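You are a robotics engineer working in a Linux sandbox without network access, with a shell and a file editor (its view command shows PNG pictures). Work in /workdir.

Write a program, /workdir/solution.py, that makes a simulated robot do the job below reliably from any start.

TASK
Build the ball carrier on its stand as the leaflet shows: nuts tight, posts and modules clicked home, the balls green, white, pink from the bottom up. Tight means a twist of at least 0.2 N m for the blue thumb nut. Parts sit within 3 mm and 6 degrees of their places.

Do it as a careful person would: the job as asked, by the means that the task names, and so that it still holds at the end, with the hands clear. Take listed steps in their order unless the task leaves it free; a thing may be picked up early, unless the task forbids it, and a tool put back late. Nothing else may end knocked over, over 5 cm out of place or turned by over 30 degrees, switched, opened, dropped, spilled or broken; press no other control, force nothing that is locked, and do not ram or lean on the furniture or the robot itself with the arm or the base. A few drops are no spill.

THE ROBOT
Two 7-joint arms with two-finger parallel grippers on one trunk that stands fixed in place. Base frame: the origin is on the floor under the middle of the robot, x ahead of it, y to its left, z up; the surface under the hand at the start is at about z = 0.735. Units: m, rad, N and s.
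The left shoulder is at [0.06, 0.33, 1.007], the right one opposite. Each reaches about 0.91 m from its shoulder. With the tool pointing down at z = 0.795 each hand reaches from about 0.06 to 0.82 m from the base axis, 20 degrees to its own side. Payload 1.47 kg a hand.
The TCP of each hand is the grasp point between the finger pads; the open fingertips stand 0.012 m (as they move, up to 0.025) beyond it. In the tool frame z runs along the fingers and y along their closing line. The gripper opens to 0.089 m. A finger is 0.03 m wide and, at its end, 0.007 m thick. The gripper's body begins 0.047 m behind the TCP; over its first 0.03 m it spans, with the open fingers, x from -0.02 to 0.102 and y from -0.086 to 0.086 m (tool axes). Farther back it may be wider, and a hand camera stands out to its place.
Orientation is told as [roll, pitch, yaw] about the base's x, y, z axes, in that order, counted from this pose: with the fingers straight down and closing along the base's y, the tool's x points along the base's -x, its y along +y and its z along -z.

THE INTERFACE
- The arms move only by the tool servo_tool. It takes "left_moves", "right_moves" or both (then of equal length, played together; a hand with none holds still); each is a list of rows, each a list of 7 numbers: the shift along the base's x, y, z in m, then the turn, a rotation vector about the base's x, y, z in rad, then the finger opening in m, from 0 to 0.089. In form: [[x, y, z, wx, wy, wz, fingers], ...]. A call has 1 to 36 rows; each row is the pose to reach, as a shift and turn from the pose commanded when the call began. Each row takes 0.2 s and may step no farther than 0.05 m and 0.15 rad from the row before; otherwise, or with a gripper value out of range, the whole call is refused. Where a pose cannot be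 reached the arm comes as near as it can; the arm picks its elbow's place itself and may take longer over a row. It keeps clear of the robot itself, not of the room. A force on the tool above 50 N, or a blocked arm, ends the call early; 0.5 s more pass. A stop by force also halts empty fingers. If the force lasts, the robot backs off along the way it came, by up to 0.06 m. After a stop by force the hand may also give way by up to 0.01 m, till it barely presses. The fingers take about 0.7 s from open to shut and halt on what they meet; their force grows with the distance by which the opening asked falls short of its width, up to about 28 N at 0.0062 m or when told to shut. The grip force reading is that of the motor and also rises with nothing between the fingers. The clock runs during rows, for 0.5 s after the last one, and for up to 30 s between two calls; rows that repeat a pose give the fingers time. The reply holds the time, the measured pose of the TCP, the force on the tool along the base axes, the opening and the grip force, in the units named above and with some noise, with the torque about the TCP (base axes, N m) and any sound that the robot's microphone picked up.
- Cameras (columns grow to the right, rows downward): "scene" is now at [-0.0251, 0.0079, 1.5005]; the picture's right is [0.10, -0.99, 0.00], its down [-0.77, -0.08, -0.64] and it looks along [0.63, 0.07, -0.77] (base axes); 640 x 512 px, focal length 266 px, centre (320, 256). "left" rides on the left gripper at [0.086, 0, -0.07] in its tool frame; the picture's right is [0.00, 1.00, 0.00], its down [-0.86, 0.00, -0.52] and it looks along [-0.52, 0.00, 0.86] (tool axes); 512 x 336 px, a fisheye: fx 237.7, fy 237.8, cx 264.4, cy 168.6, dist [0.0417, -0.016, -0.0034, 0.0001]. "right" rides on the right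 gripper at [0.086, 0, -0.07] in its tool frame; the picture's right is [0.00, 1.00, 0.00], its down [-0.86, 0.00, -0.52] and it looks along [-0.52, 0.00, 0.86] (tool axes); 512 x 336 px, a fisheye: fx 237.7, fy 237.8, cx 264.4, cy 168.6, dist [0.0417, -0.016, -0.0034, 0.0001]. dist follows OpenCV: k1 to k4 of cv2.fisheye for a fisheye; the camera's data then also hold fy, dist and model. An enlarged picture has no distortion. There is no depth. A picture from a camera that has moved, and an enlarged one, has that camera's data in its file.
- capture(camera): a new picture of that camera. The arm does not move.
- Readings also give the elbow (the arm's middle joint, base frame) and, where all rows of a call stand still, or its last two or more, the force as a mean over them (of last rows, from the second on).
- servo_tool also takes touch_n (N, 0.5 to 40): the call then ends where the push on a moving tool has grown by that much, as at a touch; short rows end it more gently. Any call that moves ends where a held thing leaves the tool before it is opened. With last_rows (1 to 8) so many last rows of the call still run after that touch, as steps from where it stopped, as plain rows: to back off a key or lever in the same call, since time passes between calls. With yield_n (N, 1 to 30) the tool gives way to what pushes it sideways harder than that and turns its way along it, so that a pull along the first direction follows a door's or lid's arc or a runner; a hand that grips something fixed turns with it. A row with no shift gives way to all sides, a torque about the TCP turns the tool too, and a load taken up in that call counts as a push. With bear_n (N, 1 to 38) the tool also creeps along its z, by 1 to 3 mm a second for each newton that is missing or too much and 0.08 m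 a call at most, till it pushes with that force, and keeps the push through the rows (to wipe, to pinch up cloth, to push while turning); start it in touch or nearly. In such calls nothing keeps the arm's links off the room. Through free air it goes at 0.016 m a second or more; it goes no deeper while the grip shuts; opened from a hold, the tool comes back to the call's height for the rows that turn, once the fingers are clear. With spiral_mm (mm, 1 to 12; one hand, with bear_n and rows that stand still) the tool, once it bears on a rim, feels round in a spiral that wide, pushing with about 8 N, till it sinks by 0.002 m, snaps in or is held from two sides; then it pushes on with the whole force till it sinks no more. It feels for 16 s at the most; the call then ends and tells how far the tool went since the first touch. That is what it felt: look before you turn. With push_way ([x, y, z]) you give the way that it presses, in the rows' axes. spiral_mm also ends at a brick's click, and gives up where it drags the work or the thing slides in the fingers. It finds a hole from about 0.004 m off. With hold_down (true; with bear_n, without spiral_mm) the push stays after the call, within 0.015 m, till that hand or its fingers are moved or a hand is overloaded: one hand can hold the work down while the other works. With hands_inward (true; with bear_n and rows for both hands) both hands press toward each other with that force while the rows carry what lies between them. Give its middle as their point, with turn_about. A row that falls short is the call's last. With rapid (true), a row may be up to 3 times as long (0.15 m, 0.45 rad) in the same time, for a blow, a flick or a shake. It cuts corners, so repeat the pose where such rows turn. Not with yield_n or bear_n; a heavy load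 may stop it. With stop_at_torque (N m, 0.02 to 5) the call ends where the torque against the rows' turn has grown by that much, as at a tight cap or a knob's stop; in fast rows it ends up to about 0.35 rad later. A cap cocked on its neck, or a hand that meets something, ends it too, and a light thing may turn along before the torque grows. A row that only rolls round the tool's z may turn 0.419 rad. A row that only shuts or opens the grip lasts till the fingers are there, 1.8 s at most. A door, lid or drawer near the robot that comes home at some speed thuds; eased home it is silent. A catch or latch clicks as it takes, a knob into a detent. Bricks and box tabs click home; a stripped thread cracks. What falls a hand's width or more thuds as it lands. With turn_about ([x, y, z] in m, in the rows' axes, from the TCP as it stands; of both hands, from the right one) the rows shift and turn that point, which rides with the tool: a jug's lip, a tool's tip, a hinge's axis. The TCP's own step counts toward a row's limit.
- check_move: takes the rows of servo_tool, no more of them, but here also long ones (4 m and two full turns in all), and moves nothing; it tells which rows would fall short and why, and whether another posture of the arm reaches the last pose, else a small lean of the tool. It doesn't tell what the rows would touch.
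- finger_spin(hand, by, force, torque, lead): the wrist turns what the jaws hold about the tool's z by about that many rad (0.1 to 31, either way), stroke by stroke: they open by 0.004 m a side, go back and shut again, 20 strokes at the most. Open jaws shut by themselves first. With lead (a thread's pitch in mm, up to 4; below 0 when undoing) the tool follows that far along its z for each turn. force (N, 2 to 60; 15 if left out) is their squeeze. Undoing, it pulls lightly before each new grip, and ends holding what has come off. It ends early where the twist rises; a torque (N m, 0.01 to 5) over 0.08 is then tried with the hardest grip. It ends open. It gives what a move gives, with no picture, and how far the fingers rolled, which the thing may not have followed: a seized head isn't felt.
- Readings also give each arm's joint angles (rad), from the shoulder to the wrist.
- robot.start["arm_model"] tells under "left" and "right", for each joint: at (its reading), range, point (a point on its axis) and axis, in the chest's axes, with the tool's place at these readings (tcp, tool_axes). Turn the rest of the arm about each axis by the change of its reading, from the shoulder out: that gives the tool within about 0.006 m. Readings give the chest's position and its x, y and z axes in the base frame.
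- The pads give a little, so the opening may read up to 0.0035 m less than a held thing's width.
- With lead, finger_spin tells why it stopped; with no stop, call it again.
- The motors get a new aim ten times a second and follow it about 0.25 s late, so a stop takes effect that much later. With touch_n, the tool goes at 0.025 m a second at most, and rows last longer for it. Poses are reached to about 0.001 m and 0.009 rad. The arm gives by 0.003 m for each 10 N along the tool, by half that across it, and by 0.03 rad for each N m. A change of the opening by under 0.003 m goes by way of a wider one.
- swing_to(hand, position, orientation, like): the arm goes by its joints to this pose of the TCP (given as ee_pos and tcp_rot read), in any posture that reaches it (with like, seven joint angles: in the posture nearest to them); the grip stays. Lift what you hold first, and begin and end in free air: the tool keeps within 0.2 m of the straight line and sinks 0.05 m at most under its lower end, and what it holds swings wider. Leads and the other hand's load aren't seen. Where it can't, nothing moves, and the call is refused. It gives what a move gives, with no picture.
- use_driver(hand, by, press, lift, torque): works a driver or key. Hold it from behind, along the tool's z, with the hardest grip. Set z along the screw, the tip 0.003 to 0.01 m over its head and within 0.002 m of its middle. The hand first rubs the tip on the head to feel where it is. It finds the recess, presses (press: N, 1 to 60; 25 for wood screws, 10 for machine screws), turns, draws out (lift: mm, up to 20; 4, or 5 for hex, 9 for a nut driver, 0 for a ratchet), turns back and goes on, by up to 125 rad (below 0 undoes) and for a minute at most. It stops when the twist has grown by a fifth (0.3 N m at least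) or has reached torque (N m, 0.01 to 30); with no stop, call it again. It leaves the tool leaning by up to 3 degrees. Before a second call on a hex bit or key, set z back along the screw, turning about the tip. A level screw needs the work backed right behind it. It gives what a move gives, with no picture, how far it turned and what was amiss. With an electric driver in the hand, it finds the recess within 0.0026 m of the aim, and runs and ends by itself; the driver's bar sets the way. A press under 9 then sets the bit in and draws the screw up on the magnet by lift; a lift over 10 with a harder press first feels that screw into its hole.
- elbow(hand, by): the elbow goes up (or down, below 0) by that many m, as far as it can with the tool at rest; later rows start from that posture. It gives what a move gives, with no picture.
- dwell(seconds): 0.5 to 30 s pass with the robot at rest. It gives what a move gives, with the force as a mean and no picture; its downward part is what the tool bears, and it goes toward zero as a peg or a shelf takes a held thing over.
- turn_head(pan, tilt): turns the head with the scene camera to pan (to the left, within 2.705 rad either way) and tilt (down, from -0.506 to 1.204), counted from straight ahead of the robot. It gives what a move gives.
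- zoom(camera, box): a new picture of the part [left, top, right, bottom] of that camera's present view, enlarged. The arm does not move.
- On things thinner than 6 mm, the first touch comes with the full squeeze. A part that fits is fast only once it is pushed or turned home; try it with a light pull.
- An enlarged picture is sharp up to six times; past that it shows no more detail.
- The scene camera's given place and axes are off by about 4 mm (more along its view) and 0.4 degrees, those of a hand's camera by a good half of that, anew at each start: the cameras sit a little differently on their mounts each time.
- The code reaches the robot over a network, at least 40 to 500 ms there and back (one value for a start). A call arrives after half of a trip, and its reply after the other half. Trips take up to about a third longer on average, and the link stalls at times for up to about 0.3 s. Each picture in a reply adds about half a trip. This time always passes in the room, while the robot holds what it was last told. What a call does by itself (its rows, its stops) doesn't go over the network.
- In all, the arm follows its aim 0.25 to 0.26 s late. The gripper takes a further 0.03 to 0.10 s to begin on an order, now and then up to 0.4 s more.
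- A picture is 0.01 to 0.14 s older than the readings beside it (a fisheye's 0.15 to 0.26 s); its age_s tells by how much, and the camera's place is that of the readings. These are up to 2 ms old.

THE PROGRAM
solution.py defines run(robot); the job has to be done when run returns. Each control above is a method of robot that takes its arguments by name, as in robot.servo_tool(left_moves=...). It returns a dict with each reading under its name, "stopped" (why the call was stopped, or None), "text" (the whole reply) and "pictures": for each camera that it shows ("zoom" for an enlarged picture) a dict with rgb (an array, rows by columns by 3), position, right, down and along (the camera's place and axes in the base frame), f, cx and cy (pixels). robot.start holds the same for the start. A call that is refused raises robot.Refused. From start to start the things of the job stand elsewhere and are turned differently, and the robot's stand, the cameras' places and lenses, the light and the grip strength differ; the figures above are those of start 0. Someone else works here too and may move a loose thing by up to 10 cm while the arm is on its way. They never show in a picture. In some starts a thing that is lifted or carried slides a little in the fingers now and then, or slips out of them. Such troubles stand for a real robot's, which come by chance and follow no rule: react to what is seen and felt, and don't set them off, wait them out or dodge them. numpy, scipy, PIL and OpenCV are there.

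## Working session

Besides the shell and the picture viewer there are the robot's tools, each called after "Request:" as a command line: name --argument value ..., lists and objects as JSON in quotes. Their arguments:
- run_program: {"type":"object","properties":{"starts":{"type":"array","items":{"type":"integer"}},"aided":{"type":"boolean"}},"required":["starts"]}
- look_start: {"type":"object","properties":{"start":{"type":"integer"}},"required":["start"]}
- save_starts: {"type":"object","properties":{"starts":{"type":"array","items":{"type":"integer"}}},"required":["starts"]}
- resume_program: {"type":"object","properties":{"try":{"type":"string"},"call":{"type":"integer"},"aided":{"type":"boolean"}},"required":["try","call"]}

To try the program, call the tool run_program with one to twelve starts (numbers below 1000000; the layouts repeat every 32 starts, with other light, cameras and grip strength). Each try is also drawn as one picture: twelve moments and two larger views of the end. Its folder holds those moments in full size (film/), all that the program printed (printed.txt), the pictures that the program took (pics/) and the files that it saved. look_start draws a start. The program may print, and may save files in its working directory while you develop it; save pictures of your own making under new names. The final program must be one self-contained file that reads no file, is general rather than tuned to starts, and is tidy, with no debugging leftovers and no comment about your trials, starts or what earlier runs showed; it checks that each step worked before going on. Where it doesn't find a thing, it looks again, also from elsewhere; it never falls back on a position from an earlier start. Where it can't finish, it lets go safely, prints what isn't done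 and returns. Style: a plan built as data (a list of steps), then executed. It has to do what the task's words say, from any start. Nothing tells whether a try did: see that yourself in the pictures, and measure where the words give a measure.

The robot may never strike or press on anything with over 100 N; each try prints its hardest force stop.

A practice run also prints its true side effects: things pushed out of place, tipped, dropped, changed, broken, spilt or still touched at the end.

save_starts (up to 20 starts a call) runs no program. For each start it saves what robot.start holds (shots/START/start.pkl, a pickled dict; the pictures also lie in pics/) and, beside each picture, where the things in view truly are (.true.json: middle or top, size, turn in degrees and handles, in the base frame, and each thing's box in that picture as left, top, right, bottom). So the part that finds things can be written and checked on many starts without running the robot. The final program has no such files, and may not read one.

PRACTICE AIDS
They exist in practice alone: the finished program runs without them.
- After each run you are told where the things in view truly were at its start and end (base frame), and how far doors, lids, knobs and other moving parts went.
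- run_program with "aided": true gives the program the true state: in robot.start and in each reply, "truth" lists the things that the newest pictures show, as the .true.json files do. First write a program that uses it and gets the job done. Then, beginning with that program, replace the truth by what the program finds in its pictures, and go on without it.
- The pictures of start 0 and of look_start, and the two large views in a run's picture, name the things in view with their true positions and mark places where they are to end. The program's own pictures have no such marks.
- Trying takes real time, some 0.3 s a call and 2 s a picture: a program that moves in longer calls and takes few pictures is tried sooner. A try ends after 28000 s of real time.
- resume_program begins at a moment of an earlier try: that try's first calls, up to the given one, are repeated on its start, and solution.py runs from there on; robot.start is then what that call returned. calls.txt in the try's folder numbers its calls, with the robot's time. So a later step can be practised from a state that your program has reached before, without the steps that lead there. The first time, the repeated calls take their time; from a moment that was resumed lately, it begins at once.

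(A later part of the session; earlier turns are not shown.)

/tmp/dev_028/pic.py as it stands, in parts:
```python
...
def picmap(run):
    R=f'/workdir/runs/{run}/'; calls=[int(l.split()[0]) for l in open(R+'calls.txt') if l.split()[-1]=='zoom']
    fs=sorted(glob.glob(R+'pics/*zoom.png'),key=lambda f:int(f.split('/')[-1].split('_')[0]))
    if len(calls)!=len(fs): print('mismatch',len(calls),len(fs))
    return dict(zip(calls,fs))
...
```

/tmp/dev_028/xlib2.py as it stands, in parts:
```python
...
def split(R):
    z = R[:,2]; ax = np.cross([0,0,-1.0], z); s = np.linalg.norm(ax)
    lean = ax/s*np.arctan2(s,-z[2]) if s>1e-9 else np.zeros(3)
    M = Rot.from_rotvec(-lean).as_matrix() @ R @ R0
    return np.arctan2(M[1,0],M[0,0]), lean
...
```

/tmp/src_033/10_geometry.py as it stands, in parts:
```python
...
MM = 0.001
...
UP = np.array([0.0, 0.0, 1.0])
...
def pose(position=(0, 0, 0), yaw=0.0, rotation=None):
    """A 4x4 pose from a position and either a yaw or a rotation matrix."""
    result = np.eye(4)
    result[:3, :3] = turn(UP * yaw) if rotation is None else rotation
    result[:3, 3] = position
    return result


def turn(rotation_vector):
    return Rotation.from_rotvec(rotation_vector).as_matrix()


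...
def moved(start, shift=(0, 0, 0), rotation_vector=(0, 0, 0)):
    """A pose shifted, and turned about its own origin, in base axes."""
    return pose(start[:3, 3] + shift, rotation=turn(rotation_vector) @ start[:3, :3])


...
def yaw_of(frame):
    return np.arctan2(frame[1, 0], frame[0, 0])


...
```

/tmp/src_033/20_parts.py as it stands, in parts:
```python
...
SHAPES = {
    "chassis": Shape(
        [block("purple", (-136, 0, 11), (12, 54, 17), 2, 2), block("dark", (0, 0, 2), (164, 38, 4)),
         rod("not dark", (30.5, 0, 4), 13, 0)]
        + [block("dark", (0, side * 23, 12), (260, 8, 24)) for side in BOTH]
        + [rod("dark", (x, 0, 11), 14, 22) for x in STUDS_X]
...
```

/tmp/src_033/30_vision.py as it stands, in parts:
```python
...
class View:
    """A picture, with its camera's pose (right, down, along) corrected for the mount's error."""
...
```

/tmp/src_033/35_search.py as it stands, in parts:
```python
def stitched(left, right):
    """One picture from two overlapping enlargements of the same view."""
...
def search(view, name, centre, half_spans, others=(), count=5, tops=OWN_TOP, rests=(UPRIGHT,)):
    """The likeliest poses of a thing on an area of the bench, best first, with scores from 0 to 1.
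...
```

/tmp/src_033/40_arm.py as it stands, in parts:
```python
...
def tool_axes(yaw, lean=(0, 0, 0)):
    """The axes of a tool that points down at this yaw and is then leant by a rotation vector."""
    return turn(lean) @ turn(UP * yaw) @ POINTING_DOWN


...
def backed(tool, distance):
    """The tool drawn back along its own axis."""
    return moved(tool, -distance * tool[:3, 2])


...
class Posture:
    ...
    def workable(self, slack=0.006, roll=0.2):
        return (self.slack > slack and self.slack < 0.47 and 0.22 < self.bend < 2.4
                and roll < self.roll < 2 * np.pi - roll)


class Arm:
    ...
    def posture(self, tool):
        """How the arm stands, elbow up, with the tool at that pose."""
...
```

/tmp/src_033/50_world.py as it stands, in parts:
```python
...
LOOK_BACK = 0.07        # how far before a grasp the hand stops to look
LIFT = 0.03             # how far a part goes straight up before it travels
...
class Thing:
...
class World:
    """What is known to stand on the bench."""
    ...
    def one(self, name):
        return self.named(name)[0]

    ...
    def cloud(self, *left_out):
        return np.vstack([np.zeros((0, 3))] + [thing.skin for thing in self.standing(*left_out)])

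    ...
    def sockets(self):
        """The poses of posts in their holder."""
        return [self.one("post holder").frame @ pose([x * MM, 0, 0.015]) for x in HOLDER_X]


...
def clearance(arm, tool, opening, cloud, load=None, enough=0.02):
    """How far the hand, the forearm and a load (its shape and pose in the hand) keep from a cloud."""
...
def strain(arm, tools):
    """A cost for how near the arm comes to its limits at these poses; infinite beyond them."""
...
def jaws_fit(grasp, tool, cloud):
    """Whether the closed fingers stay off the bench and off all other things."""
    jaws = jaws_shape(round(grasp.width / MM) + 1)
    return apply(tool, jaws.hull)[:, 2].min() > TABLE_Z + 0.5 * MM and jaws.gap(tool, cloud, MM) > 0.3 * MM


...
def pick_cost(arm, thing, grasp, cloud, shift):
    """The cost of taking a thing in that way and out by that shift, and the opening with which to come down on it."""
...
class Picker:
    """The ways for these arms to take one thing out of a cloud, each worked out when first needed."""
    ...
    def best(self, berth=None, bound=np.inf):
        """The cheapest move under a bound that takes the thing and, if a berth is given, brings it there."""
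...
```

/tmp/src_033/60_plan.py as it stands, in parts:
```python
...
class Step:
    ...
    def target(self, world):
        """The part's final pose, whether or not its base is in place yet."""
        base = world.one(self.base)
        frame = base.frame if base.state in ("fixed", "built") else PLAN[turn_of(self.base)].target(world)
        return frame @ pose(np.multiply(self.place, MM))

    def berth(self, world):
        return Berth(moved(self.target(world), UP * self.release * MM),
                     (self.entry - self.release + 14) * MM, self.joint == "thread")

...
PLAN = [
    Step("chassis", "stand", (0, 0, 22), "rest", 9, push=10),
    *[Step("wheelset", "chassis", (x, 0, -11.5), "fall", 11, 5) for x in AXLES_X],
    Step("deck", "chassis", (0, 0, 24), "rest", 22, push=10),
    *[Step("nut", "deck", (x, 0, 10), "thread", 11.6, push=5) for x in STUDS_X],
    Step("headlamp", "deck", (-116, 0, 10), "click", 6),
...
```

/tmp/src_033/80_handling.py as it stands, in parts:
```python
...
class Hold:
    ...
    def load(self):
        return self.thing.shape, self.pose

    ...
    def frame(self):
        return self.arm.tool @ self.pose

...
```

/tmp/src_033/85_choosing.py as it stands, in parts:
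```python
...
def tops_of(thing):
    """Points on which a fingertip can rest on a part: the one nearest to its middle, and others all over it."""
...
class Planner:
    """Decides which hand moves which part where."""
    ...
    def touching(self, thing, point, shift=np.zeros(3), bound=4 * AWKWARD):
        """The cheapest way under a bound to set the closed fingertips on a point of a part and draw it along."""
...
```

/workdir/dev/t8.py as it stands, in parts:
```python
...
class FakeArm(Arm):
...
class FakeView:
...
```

```bash
cd /workdir; cat src/80_handling.py; cat src/60_plan.py
```

```text
# ---------------------------------------------------------------- handling

SQUEEZE = 0.02                                           # how far short of a part's width the jaws aim
KEPT = (MM, 0.5 * MM, 0.1 * MM, 0.003, 0.003, 0.01)      # how far off a held part may be, tool axes
SLID = (3 * MM, 0.5 * MM, 3 * MM, 0.02, 0.1, 0.02)       # the same for one that has slid
STEADY = (3 * MM, 3 * MM, 1e-5, 1e-5, 1e-5, 0.01)        # how far off the carrier may be, base axes
SEATED = 3 * MM                                          # a part that stops no higher is down
ENGAGED = 8.6 * MM                                       # a nut that stops no higher has its stud in it
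THREAD_PITCH = 1.25                                      # mm
TIGHT = 0.35                                             # N m, the twist that is asked for
TIGHT_ENOUGH = 0.24                                      # N m, where the fingers can give no more
# Where a part is offered, try after try: mm from its place along the tool's x and y.
PROBES = ((0, 0), (0, 0), (1.2, 0), (-1.2, 0), (0, 0), (0, 1), (0, -1), (0, 0), (2.4, 0), (-2.4, 0), (1, 1), (-1, -1))


@dataclass
class Hold:
    """A part in a hand."""
    arm: Arm
    thing: Thing
    pose: np.ndarray        # in the tool's frame
    width: float
    origin: np.ndarray      # where it stood, clear of what overhung it
    way_up: list            # the tool's poses that lift it from there; none once it is up

    @property
    def load(self):
        return self.thing.shape, self.pose

    @property
    def frame(self):
        return self.arm.tool @ self.pose

    @property
    def gripped(self):
        return abs(self.arm.width - self.width) < 3 * MM

    def tool_for(self, frame):
        return frame @ inverse(self.pose)

    def aim_for(self, point):
        """The aim that brings the part's foot to a point without turning the tool."""
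        arm = self.arm
        return moved(arm.aim, point - arm.aim[:3, 3] - arm.tool[:3, :3] @ self.pose[:3, 3])

    def height(self, place):
        """How far the part stands above a place."""
        return (apply(self.frame, self.thing.shape.middle) - apply(place, self.thing.shape.middle))[2]

    def check(self):
        if not self.gripped:
            raise Trouble(f"the {self.thing.name} has left the hand")


class Handler:
    """Takes parts, carries them and lets them go."""

    def __init__(self, link, world, mover, lookout):
        self.link, self.world, self.mover, self.lookout = link, world, mover, lookout
        self.hold = None

    def grip(self, move):
        """Look at a part from close by and close the jaws on it."""
        arm, thing = move.arm, move.thing
        arm.opening = move.opening
        self.mover.travel(arm, backed(thing.frame @ move.pick.tool, LOOK_BACK))
        if not self.lookout.inspect(arm, thing):
            thing.state = "lost"
            raise Trouble(f"the {thing.name} is not where it was")
        tool = thing.frame @ move.pick.tool
        cloud = around(self.world.cloud(thing), thing.middle)
        shift = way_out(thing, cloud)[0]
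        cost, opening = pick_cost(arm, thing, move.pick, cloud, shift)
        if cost > move.cost + 4 or length(turn_between(arm.tool, tool)) > 0.3:
            raise Trouble(f"the {thing.name} lies otherwise than was planned for")
        arm.opening = opening
        between = apply(inverse(tool), thing.skin)
        reach = tip_reach(opening) - between[np.abs(between[:, 0]) < 0.02, 2].min()
        start, before = backed(tool, LOOK_BACK), backed(tool, min(LOOK_BACK, reach + 8 * MM))
        if (arm.follow(glide(arm.aim, start, 0.02) + glide(start, before, 0.015), still=1)
                or arm.slide(tool, 0.005, still=1, touch_n=4)) and length(arm.tool[:3, 3] - tool[:3, 3]) > 2.5 * MM:
            raise Trouble(f"a finger met something on its way to the {thing.name}")
        arm.set_fingers(move.pick.width - SQUEEZE)
        log("closed", arm.width / MM, move.pick.width / MM, arm.reading("finger_force"), (arm.tool[:3, 3] - tool[:3, 3]) / MM, "elbow", (arm.reading("elbow") - arm.posture(arm.tool).elbow) / MM)
        if not -4.5 * MM < arm.width - move.pick.width < 2 * MM:
            raise Trouble(f"the jaws did not close on the {thing.name}")
        in_hand, symmetry = inverse(arm.tool) @ thing.frame, move.pick.tool @ inverse(move.place.tool)
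        in_hand[1, 3] = inverse(move.pick.tool)[1, 3]
        corners = [UP * SKIM, shift + UP * SKIM] * int(shift.any()) + [shift + UP * LIFT]
        way_up = resampled([arm.aim] + [moved(arm.aim, corner) for corner in corners], 0.008)
        self.hold = Hold(arm, thing, in_hand @ symmetry, arm.width, moved(thing.frame, shift) @ symmetry, way_up)
        thing.state = "held"
        return self.hold

    def carry(self, hold, tool):
        """Take a part somewhere, and see there how it sits in the hand."""
        arm = hold.arm
        way = self.mover.way(arm, [arm.aim, *hold.way_up][-1], tool, hold.load)
        if hold.way_up and hold.thing.examined:
            self.free(hold)
        way, hold.way_up = hold.way_up + way, []
        self.mover.lead(arm, way)
        self.review(hold)

    def free(self, hold):
        """Lift a fallen part gently, and let it be if it is caught on something."""
        arm, start = hold.arm, hold.arm.aim
        if arm.follow(hold.way_up, touch_n=10) and hold.gripped:
            arm.shunned.append(start)
            arm.slide(start, 0.005, touch_n=4)
            self.let_go(hold, hold.frame, "lost")
            raise Trouble(f"the {hold.thing.name} is caught on something")
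        hold.way_up = []
        hold.check()

    def review(self, hold):
        """See how a part sits in the hand."""
        arm, shape, others = hold.arm, hold.thing.shape, self.world.others()
        hold.check()
        if hold.thing.name in BALLS:
            return
        skin = apply(hold.frame, shape.skin)
        views = [arm.look(near(skin, arm.tool[:3, 3], 0.075), 16)]
        if hold.thing.name == "post":
            views.append(arm.look(skin[shape.skin[:, 2] < 0.075], 8))
        kept, share = fit(views, shape, hold.frame, KEPT, others, (2, 1.2, 1.2), arm.tool[:3, :3])
        slid, slid_share = fit(views, shape, hold.frame, SLID, others, (6, 4, 3, 2, 1.2, 1.2), arm.tool[:3, :3])
        log("review", hold.frame, "kept", share, kept, "slid", slid_share, slid, arm.width / MM)
        far = length(apply(kept, shape.hull) - apply(slid, shape.hull)).max() > 0.01
        if max(share, slid_share) > 0.25:
            hold.pose = inverse(arm.tool) @ (kept if share > (0.88 if far else 0.6) * slid_share else slid)

    def let_go(self, hold, frame, state):
        """Open the jaws as far as there is room for, and draw the hand back."""
        arm, cloud = hold.arm, around(self.world.cloud(), frame[:3, 3])
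        hold.thing.frame, hold.thing.state, self.hold = frame, state, None
        openings = [min(hold.width + MM + spare, OPEN) for spare in (LET_GO, 0.012, 0.018)]
        roomy = [opening for opening in openings
                 if all(clearance(arm, backed(arm.aim, back), opening, cloud, enough=6 * MM) > 5 * MM for back in (0, 0.025, 0.05))]
        arm.set_fingers(max(arm.width, openings[0], *roomy))
        arm.slide(backed(arm.aim, LOOK_BACK), 0.012, still=1)

    def offer(self, hold, place, height, probe=(0, 0)):
        """Bring a part upright over a place, and down to that height. Gives the place as it is aimed at."""
        arm = hold.arm
        aimed = moved(place, arm.tool[:3, :2] @ np.multiply(probe, MM) * [1, 1, 0])
        level = max(height, hold.height(place))
        arm.slide(hold.tool_for(moved(aimed, UP * level)), 0.015, still=1)
        arm.slide(hold.aim_for(aimed[:3, 3] + UP * height), 0.005, still=1, touch_n=3)
        log("above", hold.frame, aimed)
        return aimed

    def lower(self, hold, place, height, touch=3):
        """Go straight down till the part is at that height above a place, or touches. Gives its height."""
        arm = hold.arm
        drop = hold.height(place) - height
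        arm.slide(moved(arm.aim, -UP * drop), max(drop / 35, 1.2 * MM), touch_n=touch)
        log("lowered", hold.height(place) / MM, hold.frame, arm.reading("contact_force"), arm.reading("moment"))
        hold.check()
        return hold.height(place)

    def lift_off(self, hold, place, height):
        """Draw a part straight up to that height above a place."""
        hold.arm.slide(moved(hold.arm.aim, UP * max(0, height - hold.height(place))), 0.005)

    def feel(self, hold, push):
        """Rub a part round in a small spiral on what it has met, till it sinks in."""
        hold.arm.follow([hold.arm.aim] * 6, bear_n=push, push_way=[0, 0, -1], spiral_mm=3)
        log("pressed", hold.frame, hold.arm.reading("contact_force"))
        hold.check()

    def put_down(self, hold, frame):
        """Set a part down on the bench or in its holder."""
        thing = hold.thing
        plugged = thing.name == "post" and tilt_of(frame) < 0.1
        for probe in PROBES if plugged else PROBES[:1]:
            self.carry(hold, hold.tool_for(moved(frame, UP * LIFT)))
            self.offer(hold, frame, 13 * MM, probe)
            if self.lower(hold, frame, -0.025) > 2 * SEATED and plugged:
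                self.feel(hold, 2)
                self.lower(hold, frame, -0.025)
            if hold.height(frame) < 2 * SEATED or not plugged:
                break
            self.lift_off(hold, frame, 0.02)
        if hold.height(frame) > 2 * SEATED and not thing.astray and frame is not hold.origin:
            raise Trouble(f"something is in the way of the {thing.name}")
        unsure = thing.astray and not plugged or abs(hold.height(frame)) > 2 * SEATED
        thing.examined = False
        self.let_go(hold, frame, "lost" if unsure else "loose")

    def stations(self, hold, berth):
        """Poses from which a hand that holds a part may measure the base round its berth."""
        arm, cloud = hold.arm, around(self.world.cloud(), berth.frame[:3, 3])
        hover = hold.tool_for(moved(berth.frame, UP * berth.hover))
        long = hold.thing.shape.radius > 0.1
        shifts = [(0, -0.075), (0, 0.075)] if long else [(-0.04, 0), (-0.02, -0.045), (-0.02, 0.045)]

        def cost(tool):
            return strain(arm, [tool]) + crowding(clearance(arm, tool, arm.width, cloud, hold.load) - 0.012)

        beside = [min((moved(hover, hover[:3, :2] @ shift * [1, 1, 0] + UP * rise) for rise in (0, 0.015, 0.03)), key=cost)
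                  for shift in shifts]
        beside = sorted(beside, key=lambda tool: round(cost(tool), 0))
        beside = beside[:1] + [tool for tool in beside[1:] if cost(tool) < 20]
        return beside if long else [hover] + [tool for tool in beside if cost(tool) < 20]

    def sight(self, hold, base, berth):
        """Carry a part to its berth, and measure the base from there with the same hand."""
        views, best = [], (0, base.frame)
        for tool in self.stations(hold, berth):
            self.carry(hold, tool)
            view = hold.arm.look(near(base.skin, berth.frame[:3, 3], 0.085), 12)
            view.jaws.append((hold.thing.shape, hold.frame))
            views.append(view)
            others = self.world.others(base)
            frame, share = fit(views, base.shape, base.frame, STEADY, others, (4, 3, 2, 1.2, 1.2))
            if share < 0.68:
                shifted = fit(views, base.shape, locate(view, base.name, base.frame, 0.018, 0.08, others)[0], LYING, others)
                frame, share = shifted if shifted[1] > share + 0.12 else (frame, share)
            log("sight", base.name, share, frame, base.frame)
            best = max(best, (share + 0.06 * len(views), frame), key=lambda one: one[0])
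            if best[0] > 0.66:
                break
        if best[0] < 0.55:
            raise Trouble(f"the {base.name} could not be measured")
        change = best[1] @ inverse(base.frame)
        for thing in self.world.things:
            if thing is base or thing.state == base.state == "built":
                thing.frame = squared(change @ thing.frame)
        if len(views) > 1:
            self.carry(hold, hold.tool_for(moved(change @ berth.frame, UP * berth.hover)))

    def mount(self, hold, step):
        """Bring a held part to its place on the carrier and join it there."""
        arm, entry = hold.arm, step.entry * MM
        for attempt, probe in enumerate(PROBES):
            self.sight(hold, self.world.one(step.base), step.berth(self.world))
            place = step.target(self.world)
            if step.joint == "thread" and tilt_of(POINTING_DOWN @ hold.pose[:3, :3]) > 0.06:
                raise Trouble(f"the {step.part} sits askew in the hand")
            self.offer(hold, place, entry + 4 * MM, probe)
            if getattr(self, step.joint)(hold, step, place, attempt):
                return
            sagged = hold.height(place) - entry
            if 1.5 * MM < sagged < 8 * MM:
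                hold.pose = inverse(arm.tool) @ moved(hold.frame, -UP * sagged)
            self.lift_off(hold, place, entry + 14 * MM)
        raise Trouble(f"the {step.part} did not go home")

    def leave(self, hold, step):
        """Let go of a part that is joined. One that has neither snapped nor come tight must be seen at its place."""
        log("seated", hold.frame, step.target(self.world))
        hold.thing.step = step
        self.let_go(hold, step.target(self.world), "built")
        if not step.fastened and not self.lookout.confirm(hold.arm, hold.thing, step):
            hold.thing.state = "lost"
            raise Trouble(f"the {step.part} is not at its place")

    def rest(self, hold, step, place, attempt):
        """Lower a part till it lies on the one below, feeling its way onto the pegs."""
        if self.lower(hold, place, -3 * MM) > SEATED:
            self.feel(hold, step.push)
        return hold.height(place) < 1.5 * SEATED

    def fall(self, hold, step, place, attempt):
        """Lower a part as far as the hand can go with it."""
        goal = step.release * MM
        limit = (step.entry - 1) * MM if step.part == "wheelset" else goal + SEATED
        if self.lower(hold, place, goal) > limit and attempt % 2 and step.part != "wheelset":
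            self.feel(hold, step.push)
            self.lower(hold, place, min(goal, hold.height(place)))
        return hold.height(place) < limit

    def click(self, hold, step, place, attempt):
        """Push a part down, each time harder, till it is heard to snap."""
        clicks, entered = self.link.clicks, (step.entry - 2) * MM
        if self.lower(hold, place, -4 * MM) > entered and self.link.clicks <= clicks and attempt % 2:
            self.feel(hold, step.push)
        for force in (7, 12):
            if self.link.clicks <= clicks and hold.height(place) < entered:
                self.lower(hold, place, -1.3 * force * MM, force)
        if self.link.clicks <= clicks and hold.height(place) < -4 * SEATED:
            raise Trouble(f"the {step.part} has turned in the hand")
        return self.link.clicks > clicks

    def thread(self, hold, step, place, attempt):
        """Set a nut on its stud and spin it down."""
        if self.lower(hold, place, 0) > ENGAGED:
            self.feel(hold, step.push)
            self.lift_off(hold, hold.frame, 2 * MM)
            if self.lower(hold, place, 0) > ENGAGED:
                return False
        self.review(hold)
        if hold.height(place) > ENGAGED + MM or tilt_of(hold.frame) > 0.08:
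            return False
        self.tighten(hold, place)
        return True

    def tighten(self, hold, place):
        """Spin a nut that has its stud in it till it is tight."""
        arm = hold.arm
        for _ in range(8):
            text = self.link.call("finger_spin", hand=arm.side, by=13, force=15, torque=TIGHT, lead=THREAD_PITCH)["text"]
            arm.aim, arm.opening = arm.tool, arm.width
            log("spun", hold.height(place) / MM, hold.frame, arm.reading("contact_force"), arm.width / MM)
            stalled = [float(torque) for torque in re.findall(r"at about (\d+\.\d+) N m", text)]
            if "rose to the torque" in text or max(stalled, default=0) >= TIGHT_ENOUGH:
                if hold.height(place) < 1.5 * SEATED:
                    return
                break
            if arm.width < hold.width:
                break
            centre = [*place[:2, 3], arm.aim[2, 3] + max(0, -hold.height(place))]
            arm.slide(pose(centre, rotation=tool_axes(yaw_and_lean(arm.aim)[0])), still=1)
        self.let_go(hold, hold.frame, "lost")
        raise Trouble("the nut did not come tight")

    def drag(self, touch):
        """Draw a part along with the closed fingertips on its top, for as long as they stay up there."""
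        arm, thing = touch.arm, touch.thing
        arm.set_fingers(0)
        self.mover.travel(arm, moved(touch.tool, UP * 0.02))
        thing.state = "lost"
        if arm.slide(moved(touch.tool, -UP * 8 * MM), 1.2 * MM, touch_n=3):
            start = arm.aim
            for station in glide(start, moved(start, touch.shift), 0.02):
                if arm.slide(station, 0.004, bear_n=5, push_way=[0, 0, -1]) or arm.tool[2, 3] < start[2, 3] - 4 * MM:
                    break
            thing.frame = moved(thing.frame, (arm.tool - start)[:3, 3] * [1, 1, 0])
            log("dragged", touch.shift / MM, (arm.tool[:3, 3] - start[:3, 3]) / MM, arm.reading("contact_force"))
        arm.slide(moved(arm.aim, UP * LIFT), 0.005)

    def press(self, touch):
        """Push on a part with the closed fingertips, each time harder, till it is heard to snap."""
        arm, thing, tool = touch.arm, touch.thing, touch.tool
        clicks, above = self.link.clicks, moved(tool, UP * 0.02)
        arm.set_fingers(0)
        self.mover.travel(arm, above)
        for force in (3, 7, 12):
            met = arm.slide(moved(tool, -UP * (4 + 0.6 * force) * MM), 1.2 * MM, touch_n=force)
            log("press", thing.name, force, (arm.tool[:3, 3] - tool[:3, 3]) / MM)
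            if self.link.clicks > clicks:
                break
        if not met and self.link.clicks <= clicks:
            thing.state = "lost"
        arm.slide(above, 0.005)

    def recover(self):
        """After a trouble: put back what is held, and get the hands clear."""
        hold = self.hold
        if hold and hold.way_up:
            self.let_go(hold, hold.thing.frame, "loose")
        elif hold and hold.gripped:
            self.lift_off(hold, hold.frame, LIFT)
            self.put_down(hold, hold.origin)
        elif hold:
            hold.thing.frame, hold.thing.state, self.hold = hold.frame, "lost", None
        for arm in self.mover.arms:
            if not arm.parked:
                arm.set_fingers(max(arm.opening, arm.width + LET_GO))
                arm.slide(raised(arm, backed(arm.aim, 0.04), 0), 0.012)

    def abandon(self):
        """Lower a part that could not be put back till it touches something, and leave it there."""
        hold = self.hold
        if hold:
            drop = lowest(hold.thing.shape, hold.frame) + 2 * MM
            hold.arm.slide(moved(hold.arm.aim, -UP * drop), 0.005, touch_n=3)
            self.let_go(hold, hold.frame, "lost")
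# -------------------------------------------------------------------- plan

@dataclass(frozen=True)
class Step:
    """One part of the leaflet; measures are in mm."""
    part: str
    base: str           # the thing that it is aimed at
    place: tuple        # in the base's frame
    joint: str          # "rest", "click", "thread" or "fall"
    entry: float        # how far above its place it first meets the carrier
    release: float = 0  # how far above its place it is let go
    push: float = 2     # N, with which it may feel for its way in

    @property
    def fastened(self):
        return self.joint in ("click", "thread")

    def target(self, world):
        """The part's final pose, whether or not its base is in place yet."""
        base = world.one(self.base)
        frame = base.frame if base.state in ("fixed", "built") else PLAN[turn_of(self.base)].target(world)
        return frame @ pose(np.multiply(self.place, MM))

    def berth(self, world):
        return Berth(moved(self.target(world), UP * self.release * MM),
                     (self.entry - self.release + 14) * MM, self.joint == "thread")

    def fits(self, frame, place, above=3.5):
        """Whether the part, seen at that pose, is at its place or no more than so far above it."""
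        middle, folds = SHAPES[self.part].middle, FOLDS.get(self.part)
        off = (apply(frame, middle) - apply(place, middle)) / MM
        if self.part in BALLS:
            return length(off) < 13
        frame = straightened(self.part, frame)
        askew = abs(wrap(yaw_of(frame) - yaw_of(place), 2 * np.pi / folds)) if folds else 0
        return length(off[:2]) < 4 and -4 < off[2] < above and max(askew, tilt_of(frame)) < 0.12


PLAN = [
    Step("chassis", "stand", (0, 0, 22), "rest", 9, push=10),
    *[Step("wheelset", "chassis", (x, 0, -11.5), "fall", 11, 5) for x in AXLES_X],
    Step("deck", "chassis", (0, 0, 24), "rest", 22, push=10),
    *[Step("nut", "deck", (x, 0, 10), "thread", 11.6, push=5) for x in STUDS_X],
    Step("headlamp", "deck", (-116, 0, 10), "click", 6),
    Step("motor", "deck", (110, 0, 10), "click", 6),
    Step("battery", "deck", (38, 0, 10), "click", 6, push=5),
    Step("receiver", "deck", (38, 0, 34), "click", 6, push=5),
    *[Step("post", "deck", (RACK_X + x, y, 10), "click", 9.5) for x, y in SQUARE],
    Step("teal frame", "deck", (RACK_X, 0, 80), "fall", 105, 48),
    Step("purple frame", "deck", (RACK_X, 0, 162), "fall", 23, 5),
    Step("green ball", "deck", (RACK_X, 0, 10), "fall", 160, 149),
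    Step("white ball", "deck", (RACK_X, 0, 62), "fall", 108, 97),
    Step("pink ball", "deck", (RACK_X, 0, 114), "fall", 56, 45),
    Step("cross", "deck", (RACK_X, 0, 172), "fall", 13, 5),
]


def turn_of(name):
    """The index of the last step that takes a part of that name."""
    return max(index for index, step in enumerate(PLAN) if step.part == name)
```

```bash
cd /workdir; cat dev/t6.py | head -30; cat > dev/w33.py <<'EOF'
# worlds of run 033, from the truth that was printed
exec(open('/workdir/dev/t8.py').read().split("if __name__=='__main__':\n  arms")[0])
import json
sys.path.insert(0,'/workdir/dev'); from pic import picmap
def picture(pics,k):
    d=json.load(open(pics[k][:-3]+'json')); d['rgb']=cv2.imread(pics[k])[...,::-1]; return d
def head(run,k=None):
    pics=picmap(run); k=k or max(pics); return View(stitched(picture(pics,k-1),picture(pics,k)))
def make(stand,parts,built=0,posts=4):
    w=World(); c=np.array([*stand,735])*MM
    for n,d,yaw in (('stand',(0,0),-90),('post holder',(58,-300),90),('ball tray',(-10,-300),90),('wheel tray',(33,274),90),('gear',(-77,505),0),('leaflet',(148,10),0),('leaflet',(148,800),0),('leaflet',(120,-894),0)):
        w.things.append(Thing(n,pose(c+np.array([*d,0])*MM,np.radians(yaw)),'fixed'))
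    for st in PLAN[:built]:
        t=Thing(st.part,st.target(w),'built'); t.step=st; w.things.append(t)
    for f in w.sockets()[:posts]: w.things.append(Thing('post',f))
    for n,x,y,yaw in parts:
        yaw=np.radians(yaw); p=np.array([x,y,0])-turn(UP*yaw)@SHAPES[n].middle; p[2]=0.735
        w.things.append(Thing(n,pose(p,yaw)))
    return w,FakeView(c)
arms=[FakeArm('left'),FakeArm('right')]
def w20(): return make((623,10),[('teal frame',.421,.11,167),('purple frame',.434,.239,-85),('green ball',.557,-.423,0),('white ball',.535,-.353,0),('pink ball',.409,-.282,0),('cross',.48,.407,-25),('motor',.894,-.303,-149),('battery',.515,-.309,120),('receiver',.416,-.182,51)],7)
def w30(): return make((673,11),[('teal frame',.441,.082,-166),('purple frame',.526,.375,-4),('green ball',.529,-.408,0),('white ball',.453,0,0),('pink ball',.742,-.411,0),('cross',.456,.182,90)],13,0)
EOF
cat > /tmp/d2.py <<'EOF'
exec(open('/workdir/dev/w33.py').read())
w,v=w20(); th=w.one('motor'); P=Picker(arms,th,w.cloud(th)); arm=arms[1]
rows=[]
for g,pc in zip(P.grasps,P.plain_costs):
    if pc==np.inf: continue
    tool=th.frame@g.tool
    po=[arm.posture(t) for t in (tool,backed(tool,LOOK_BACK),moved(tool,UP*LIFT))]
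    s=min(p.slack for p in po)
    rows.append((s,pc,g,po))
rows.sort(key=lambda r:-r[0])
n=0
for s,pc,g,po in rows:
    tool=th.frame@g.tool
    if s<-0.01: break
    if not jaws_fit(g,tool,P.round_thing): continue
    c=pick_cost(arm,th,g,P.round_thing,P.shift)
    if n<25 or c[0]<np.inf: print(round(s,3),round(pc,1),[float(x) for x in g.kind],'bend %.2f roll %.2f'%(po[0].bend,po[0].roll),'strain',round(strain(arm,[tool,backed(tool,LOOK_BACK),moved(tool,UP*LIFT)]),1),'gap',round(clearance(arm,tool,g.width+0.008,P.round_thing)/MM,1),c)
    n+=1
    if n>60: break
print(P.best())
v=head('033_start20'); print([( (f[:3,3]/MM).round(),round(np.degrees(yaw_of(f))),round(s,2)) for f,s in search(v,'motor',th.middle,(.1,.1))], th.frame[:3,3])
EOF
python /tmp/d2.py | cut -c1-170 | head -60
```

```text
exec(open('/workdir/dev/common.py').read())
import time
files=sorted(glob.glob('/workdir/runs/00[89]_start*/scene.pkl'),key=lambda f:int(f.split('start')[1].split('/')[0]))
D={int(f.split('start')[1].split('/')[0]):pickle.load(open(f,'rb')) for f in files}
NAMES={'cart chassis':'chassis','wheelset':'wheelset','cart deck':'deck','teal rack frame':'teal frame','purple rack frame':'purple frame','green cargo ball':'green ball','white cargo ball':'white ball','pink cargo ball':'pink ball','rack cross':'cross','blue thumb nut':'nut','drive motor':'motor','battery block':'battery','receiver block':'receiver','headlamp':'headlamp'}
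def truth(k):
    T={}
    for t in json.load(open(f'/workdir/shots/{k%32}/pics/000_scene.true.json'))['things']: T.setdefault(NAMES.get(t['name'],t['name']),[]).append(t)
    return T
import json
if __name__=='__main__':
  for k in map(int,sys.argv[2].split(',')) if len(sys.argv)>2 else D:
    d=D[k]; v=View(stitched(*d['tiles'])); T=truth(k)
    for n in sys.argv[1].split(','):
        t0=time.time(); sh=SHAPES[n]
        F=search(v,sh,FOLDS.get(n,0),[0.58,0.08],[0.36,0.6])
        out=[]
        for fr,share,sc in F:
            c=apply(fr,sh.middle)
            if n in T:
                e=min(T[n],key=lambda t:length(c[:2]-t['centre'][:2])); err=length(c[:2]-e['centre'][:2])*1e3
                out.append('%s%.2f/%.2f e%.0f y%.0f'%('*' if err<20 else '',share,sc,err,np.degrees(wrap(yaw_of(fr)-np.radians(e['yaw']),2*np.pi/max(1,FOLDS.get(n,1000))))))
            else: out.append('%.2f/%.2f (%.0f %.0f y%.0f)'%(share,sc,fr[0,3]*1e3,fr[1,3]*1e3,np.degrees(yaw_of(fr))))
        print(k,n,' | '.join(out),'%.1fs'%(time.time()-t0))
0.033 3.6 [2.0, 90.0, -28.0, -20.0, -0.0, 4.5] bend 0.38 roll 4.85 strain 0.6 gap -35.6 (inf, None)
0.033 3.6 [2.0, 270.0, 28.0, 20.0, 0.0, 4.5] bend 0.38 roll 1.71 strain 0.6 gap -35.6 (inf, None)
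0.032 5.1 [2.0, 90.0, -28.0, -30.0, -0.14, 4.5] bend 0.40 roll 4.34 strain 0.3 gap -41.1 (inf, None)
0.032 5.1 [2.0, 270.0, 28.0, 30.0, 0.14, 4.5] bend 0.40 roll 1.20 strain 0.3 gap -41.1 (inf, None)
0.027 7.5 [2.0, 90.0, -28.0, -42.0, -3.07, 4.5] bend 0.55 roll 3.95 strain 0.2 gap -34.6 (inf, None)
0.027 7.5 [2.0, 270.0, 28.0, 42.0, 3.07, 4.5] bend 0.55 roll 0.81 strain 0.3 gap -34.6 (inf, None)
0.027 4.7 [1.0, 90.0, -28.0, -30.0, -0.14, 4.5] bend 0.41 roll 4.42 strain 0.4 gap -37.9 (inf, None)
0.027 4.7 [1.0, 270.0, 28.0, 30.0, 0.14, 4.5] bend 0.41 roll 1.28 strain 0.4 gap -37.9 (inf, None)
0.026 3.2 [1.0, 90.0, -28.0, -20.0, -0.0, 4.5] bend 0.41 roll 4.91 strain 0.5 gap -40.3 (inf, None)
0.026 3.2 [1.0, 270.0, 28.0, 20.0, 0.0, 4.5] bend 0.41 roll 1.77 strain 0.5 gap -40.3 (inf, None)
0.022 2.7 [2.0, 90.0, -28.0, -10.0, -0.0, 4.5] bend 0.51 roll 5.26 strain 0.4 gap -29.3 (inf, None)
0.022 2.7 [2.0, 270.0, 28.0, 10.0, 0.0, 4.5] bend 0.51 roll 2.12 strain 0.4 gap -29.3 (inf, None)
0.022 7.1 [1.0, 90.0, -28.0, -42.0, -3.07, 4.5] bend 0.55 roll 4.00 strain 0.4 gap -46.3 (inf, None)
0.022 7.1 [1.0, 270.0, 28.0, 42.0, 3.07, 4.5] bend 0.55 roll 0.86 strain 0.4 gap -46.3 (inf, None)
0.021 10.0 [2.0, 90.0, -28.0, -52.0, -4.14, 4.5] bend 0.73 roll 3.80 strain 0.5 gap -45.0 (inf, None)
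0.021 10.0 [2.0, 270.0, 28.0, 52.0, 4.14, 4.5] bend 0.73 roll 0.66 strain 0.8 gap -45.0 (inf, None)
0.021 5.5 [3.0, 90.0, -28.0, -30.0, -0.14, 4.5] bend 0.42 roll 4.50 strain 0.7 gap -44.9 (inf, None)
0.021 5.5 [3.0, 270.0, 28.0, 30.0, 0.14, 4.5] bend 0.42 roll 1.36 strain 0.7 gap -44.9 (inf, None)
0.02 23.1 [5.0, 0.0, 0.0, 60.0, 0.0, 3.0] bend 0.49 roll 5.20 strain inf gap -56.4 (inf, None)
0.02 23.1 [5.0, 180.0, 0.0, -60.0, 0.0, 3.0] bend 0.49 roll 2.06 strain inf gap -56.4 (inf, None)
0.019 21.0 [5.0, 0.0, 0.0, 60.0, 0.0, 4.8] bend 0.49 roll 5.19 strain inf gap -55.5 (inf, None)
0.019 21.0 [5.0, 180.0, 0.0, -60.0, 0.0, 4.8] bend 0.49 roll 2.05 strain inf gap -55.5 (inf, None)
0.018 4.0 [3.0, 90.0, -28.0, -20.0, -0.0, 4.5] bend 0.44 roll 4.97 strain 0.7 gap -45.6 (inf, None)
0.018 4.0 [3.0, 270.0, 28.0, 20.0, 0.0, 4.5] bend 0.44 roll 1.83 strain 0.7 gap -45.6 (inf, None)
0.018 23.6 [5.0, 0.0, 0.0, 60.0, 12.0, 3.0] bend 0.49 roll 5.16 strain inf gap -52.0 (inf, None)
None
[(array([ 882., -298.,  735.]), -151, 0.68), (array([ 929., -229.,  735.]), 79, 0.29), (array([ 963., -202.,  735.]), -158, 0.28), (array([ 849., -214.,  735.]), 79, 0.27
```

```bash
cd /workdir; cat > /tmp/d3.py <<'EOF'
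exec(open('/workdir/dev/w33.py').read())
w,v=w20(); th=w.one('motor'); arm=arms[1]; cloud=w.cloud(th)
rows=[]
for y in (-22,-14,3):
  for depth in (4.5,2):
    for yaw in (90,270):
      for roll in range(-35,36,5):
        for lean in range(-40,41,5):
            axes=tool_axes(np.radians(yaw))@turn(np.radians([roll,0,0]))@turn(np.radians([0,lean,0]))
            for aside in (-9,0,9):
                tool=th.frame@pose((np.array([0,y,22])+axes@[aside,0,depth-25])*MM,rotation=axes)
                ts=[tool,moved(tool,UP*0.01)]
                po=[arm.posture(t) for t in ts]
                if all(p.workable() for p in po):
                    rows.append((round(clearance(arm,tool,0.032,cloud)/MM,1),y,depth,yaw,roll,lean,aside,round(po[0].slack,3),po[0].wrist.round(3).tolist()))
rows.sort(key=lambda r:-r[0])
for y in (-22,-14,3):
    for r in [r for r in rows if r[1]==y and r[2]==4.5][:3]: print(r)
Pl=Planner(w,arms)
for p in tops_of(th):
    t=Pl.touching(th,p,np.array([-0.03,0,0]),99); print((p/MM).round(),t and (round(t.cost,1),t.tool[:3,2].round(2)))
for d in range(0,9):
    for dirn in ([-1,0,0],-th.frame[:3,1]):
        f=moved(th.frame,np.array(dirn)*0.01*d); m=Picker(arms,replace(th,frame=f),cloud).best(); m2=m and Picker(arms,replace(th,frame=f),cloud).best(PLAN[7].berth(w))
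        print(d,np.round(dirn,2),m and round(m.cost,1),m2 and round(m2.cost,1),end=' | ')
    print()
EOF
python /tmp/d3.py | cut -c1-170 | head -60
```

```text
(np.float64(-10.4), -22, 4.5, 90, -20, -15, -9, np.float64(0.006), [0.7, -0.279, 0.971])
(np.float64(-10.4), -22, 4.5, 270, 20, 15, 9, np.float64(0.006), [0.7, -0.279, 0.971])
(np.float64(-12.9), -22, 4.5, 90, -30, 5, 9, np.float64(0.008), [0.7, -0.329, 0.968])
(np.float64(-14.2), -14, 4.5, 90, -25, -5, 9, np.float64(0.009), [0.698, -0.302, 0.968])
(np.float64(-14.2), -14, 4.5, 270, 25, 5, -9, np.float64(0.009), [0.698, -0.302, 0.968])
(np.float64(-15.9), -14, 4.5, 90, -20, -15, 9, np.float64(0.008), [0.697, -0.272, 0.967])
(np.float64(-21.4), 3, 4.5, 90, -25, -10, 9, np.float64(0.009), [0.697, -0.302, 0.96])
(np.float64(-21.4), 3, 4.5, 270, 25, 10, -9, np.float64(0.009), [0.697, -0.302, 0.96])
(np.float64(-22.1), 3, 4.5, 90, -30, -5, -9, np.float64(0.006), [0.701, -0.332, 0.956])
[ 893. -302.  769.] None
[ 913. -334.  768.] None
[ 878. -276.  769.] None
[ 900. -312.  769.] None
[ 887. -289.  769.] None
[ 910. -331.  768.] None
0 [-1  0  0] None None | 0 [-0.52  0.86 -0.  ] None None | 
1 [-1  0  0] None None | 1 [-0.52  0.86 -0.  ] None None | 
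2 [-1  0  0] None None | 2 [-0.52  0.86 -0.  ] None None | 
3 [-1  0  0] 3.4 4.2 | 3 [-0.52  0.86 -0.  ] None None | 
4 [-1  0  0] 2.3 3.1 | 4 [-0.52  0.86 -0.  ] None None | 
5 [-1  0  0] 1.7 2.5 | 5 [-0.52  0.86 -0.  ] None None | 
6 [-1  0  0] 1.2 2.0 | 6 [-0.52  0.86 -0.  ] None None | 
7 [-1  0  0] 1.2 1.7 | 7 [-0.52  0.86 -0.  ] None None | 
8 [-1  0  0] 0.9 1.3 | 8 [-0.52  0.86 -0.  ] None None | 
```

```bash
cd /workdir; cat dev/pic.py | head -20; python - <<'EOF'
import sys; sys.path.insert(0,'/workdir/dev')
from pic import picmap
import json
p=picmap('033_start30')
L={int(l.split()[0]):l.strip() for l in open('/workdir/runs/033_start30/calls.txt') if l[0].isdigit()}
print([(k,L[k].split()[1],'H' if json.load(open(p[k][:-3]+'json'))['position'][2]>1.4 else '') for k in sorted(p) if k>470])
EOF
```

```text
# pic.py run cols scale call...  -> /tmp/m.png
import sys,glob,cv2,numpy as np
def picmap(run):
    R=f'/workdir/runs/{run}/'; calls=[int(l.split()[0]) for l in open(R+'calls.txt') if l.split()[-1]=='zoom']
    fs=sorted(glob.glob(R+'pics/*zoom.png'),key=lambda f:int(f.split('/')[-1].split('_')[0]))
    if len(calls)!=len(fs): print('mismatch',len(calls),len(fs))
    return dict(zip(calls,fs))
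if __name__=='__main__':
    cols,sc=int(sys.argv[2]),float(sys.argv[3]); ims=[]; run=sys.argv[1]
    for c in sys.argv[4:]:
        if ':' in c: run,c=c.split(':')
        i=cv2.imread(picmap(run)[int(c)]); i=(255*(i/255.)**0.8).astype(np.uint8)
        i=cv2.resize(i,None,fx=sc,fy=sc,interpolation=cv2.INTER_AREA if sc<1 else cv2.INTER_CUBIC); cv2.putText(i,c,(3,14),0,0.5,(0,255,255),1); ims.append(i)
    H=max(i.shape[0] for i in ims); W=max(i.shape[1] for i in ims); M=np.zeros((-(-len(ims)//cols)*H,cols*W,3),np.uint8)
    for k,i in enumerate(ims): M[k//cols*H:k//cols*H+i.shape[0],k%cols*W:k%cols*W+i.shape[1]]=i
    cv2.imwrite('/tmp/m.png',M)
[(477, '1505.3', 'H'), (478, '1505.5', 'H'), (481, '1514.1', ''), (484, '1521.1', ''), (486, '1523.3', ''), (489, '1560.0', ''), (496, '1578.5', ''), (497, '1578.6', ''), (505, '1593.5', 'H'), (506, '1593.7', 'H'), (509, '1602.3', ''), (511, '1607.1', ''), (514, '1615.6', ''), (517, '1646.2', ''), (523, '1660.3', ''), (524, '1660.5', ''), (525, '1661.1', ''), (534, '1676.5', 'H'), (535, '1676.7', 'H'), (538, '1685.1', ''), (543, '1693.0', 'H'), (544, '1693.2', 'H'), (547, '1700.2', ''), (550, '1707.2', ''), (553, '1716.8', ''), (555, '1746.5', ''), (557, '1751.2', ''), (560, '1759.7', ''), (562, '1788.1', ''), (564, '1792.7', ''), (566, '1798.2', ''), (569, '1808.4', ''), (571, '1841.6', ''), (576, '1860.9', ''), (577, '1861.1', ''), (578, '1861.6', ''), (586, '1875.3', 'H'), (587, '1875.5', 'H'), (590, '1911.2', ''), (596, '1926.9', ''), (597, '1927.1', ''), (598, '1927.6', ''), (604, '1934.8', ''), (605, '1935.0', ''), (606, '1935.5', ''), (614, '1948.5', 'H'), (615, '1948.7', 'H'), (616, '1978.9', 'H'), (617, '1979.1', 'H'), (618, '2009.2', 'H'), (619, '2009.6', 'H'), (620, '2039.8', 'H'), (621, '2040.0', 'H'), (622, '2070.1',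 'H'), (623, '2070.3', 'H'), (624, '2100.5', 'H'), (625, '2100.7', 'H'), (626, '2130.8', 'H'), (627, '2131.0', 'H'), (628, '2161.1', 'H'), (629, '2161.3', 'H'), (630, '2191.6', 'H'), (631, '2191.8', 'H')]
```

```bash
cd /workdir; python dev/pic.py 033_start30 4 0.62 478 481 484 486 535 538 544 547 550 553 555 557 560 562 564 566
```

```text
(no output)
```

View /tmp/m.png

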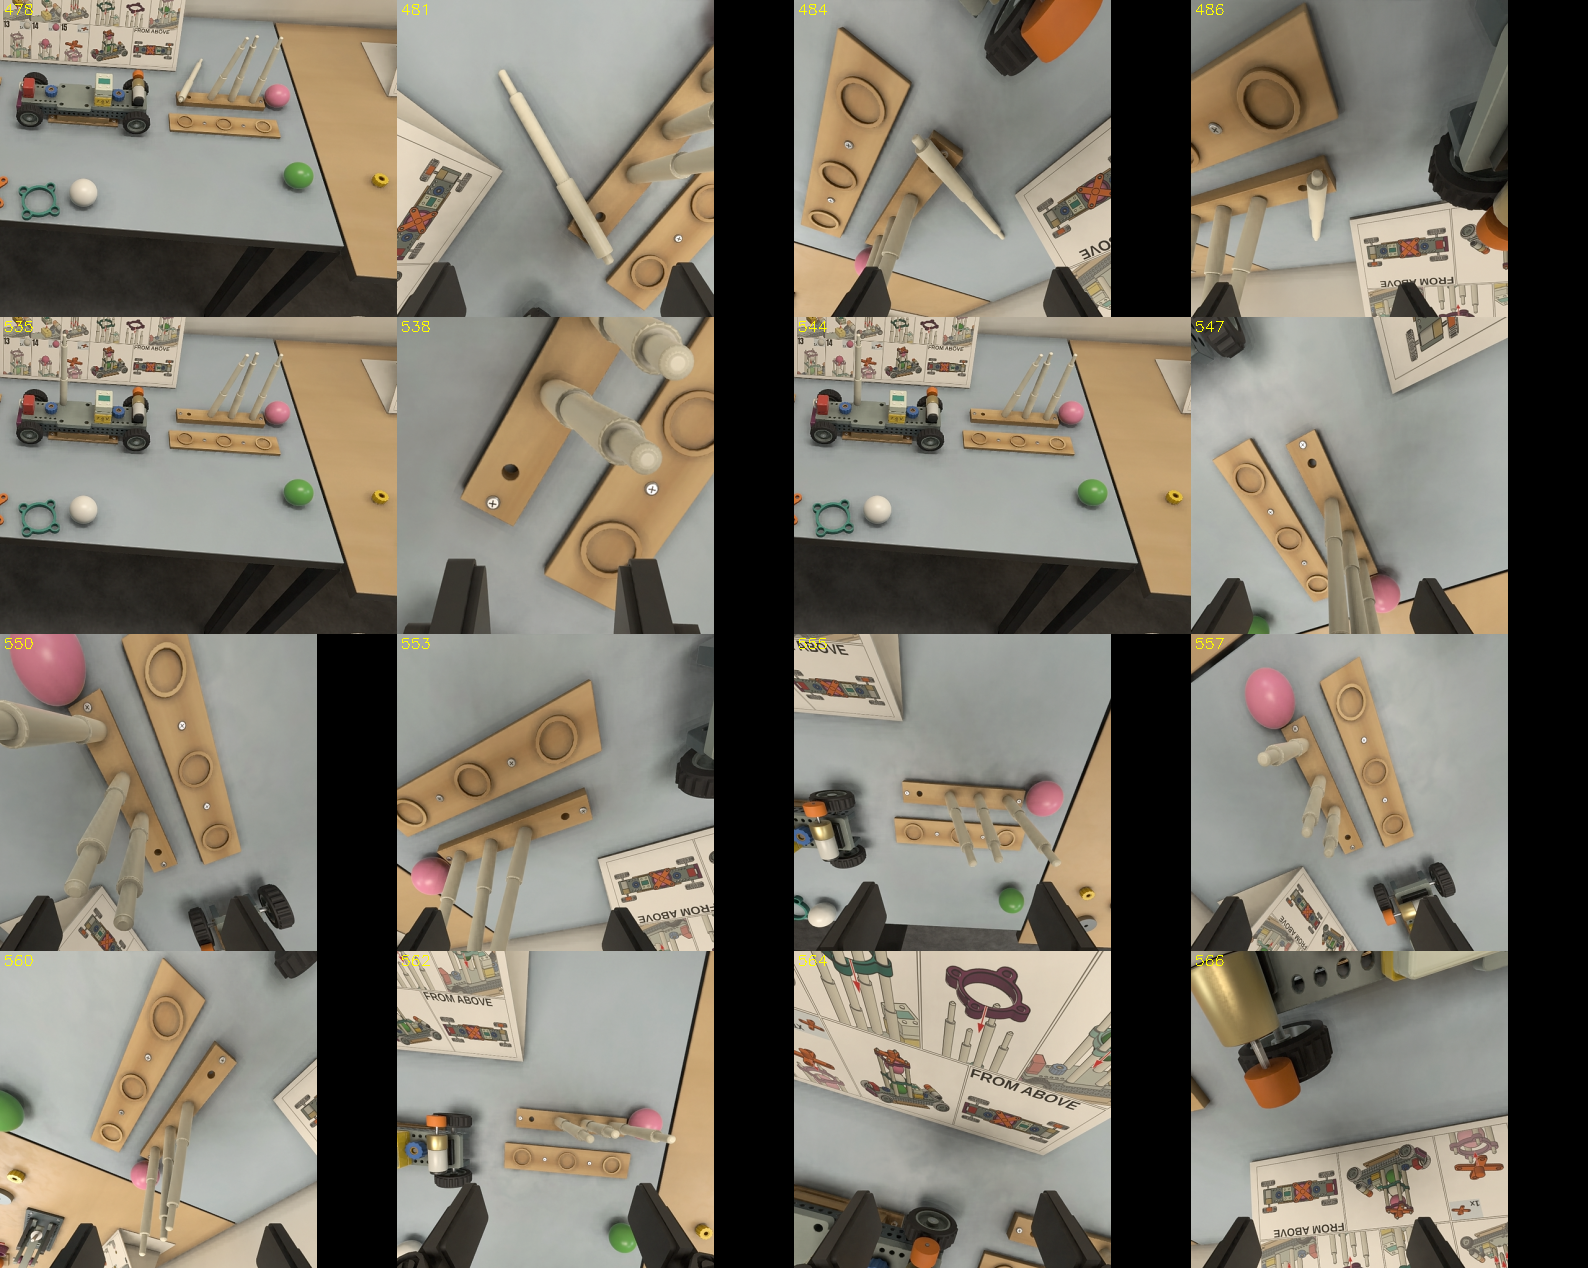

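```bash
cd /workdir; python dev/pic.py 033_start30 4 0.62 489 496 497 506 509 511 514 517 569 571 576 587 590 596 604 615; sed -n '486,535p' runs/033_start30/calls.txt | cut -c1-120 | awk '{printf "%s; ", $0}'
```

```text
486 1523.3 s zoom; 487 1558.4 s servo_tool; 488 1559.9 s servo_tool; 489 1560.0 s zoom; 490 1562.2 s servo_tool; 491 1564.0 s servo_tool; 492 1565.0 s servo_tool; 493 1569.0 s servo_tool; 494 1576.9 s servo_tool; 495 1578.4 s servo_tool; 496 1578.5 s zoom; 497 1578.6 s zoom; 498 1580.0 s servo_tool; 499 1581.7 s servo_tool; 500 1585.2 s servo_tool; 501 1586.4 s servo_tool; 502 1588.4 s servo_tool; 503 1590.8 s servo_tool; 504 1593.4 s swing_to; 505 1593.5 s zoom; 506 1593.7 s zoom; 507 1599.1 s swing_to; 508 1602.2 s servo_tool; 509 1602.3 s zoom; 510 1606.9 s servo_tool; 511 1607.1 s zoom; 512 1612.5 s servo_tool; 513 1615.5 s servo_tool; 514 1615.6 s zoom; 515 1642.8 s servo_tool; 516 1646.1 s servo_tool; 517 1646.2 s zoom; 518 1648.1 s servo_tool; 519 1650.1 s servo_tool; 520 1651.2 s servo_tool; 521 1653.5 s servo_tool; 522 1660.2 s servo_tool; 523 1660.3 s zoom; 524 1660.5 s zoom; 525 1661.1 s zoom; 526 1662.9 s servo_tool; 527 1664.1 s servo_tool; 528 1667.7 s servo_tool; 529 1669.3 s servo_tool; 530 1670.8 s servo_tool; 531 1672.8 s servo_tool; 532 1674.5 s servo_tool; 533 1676.4 s swing_to; 534 1676.5 s zoom; 535 1676.7 s zoom; 
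```

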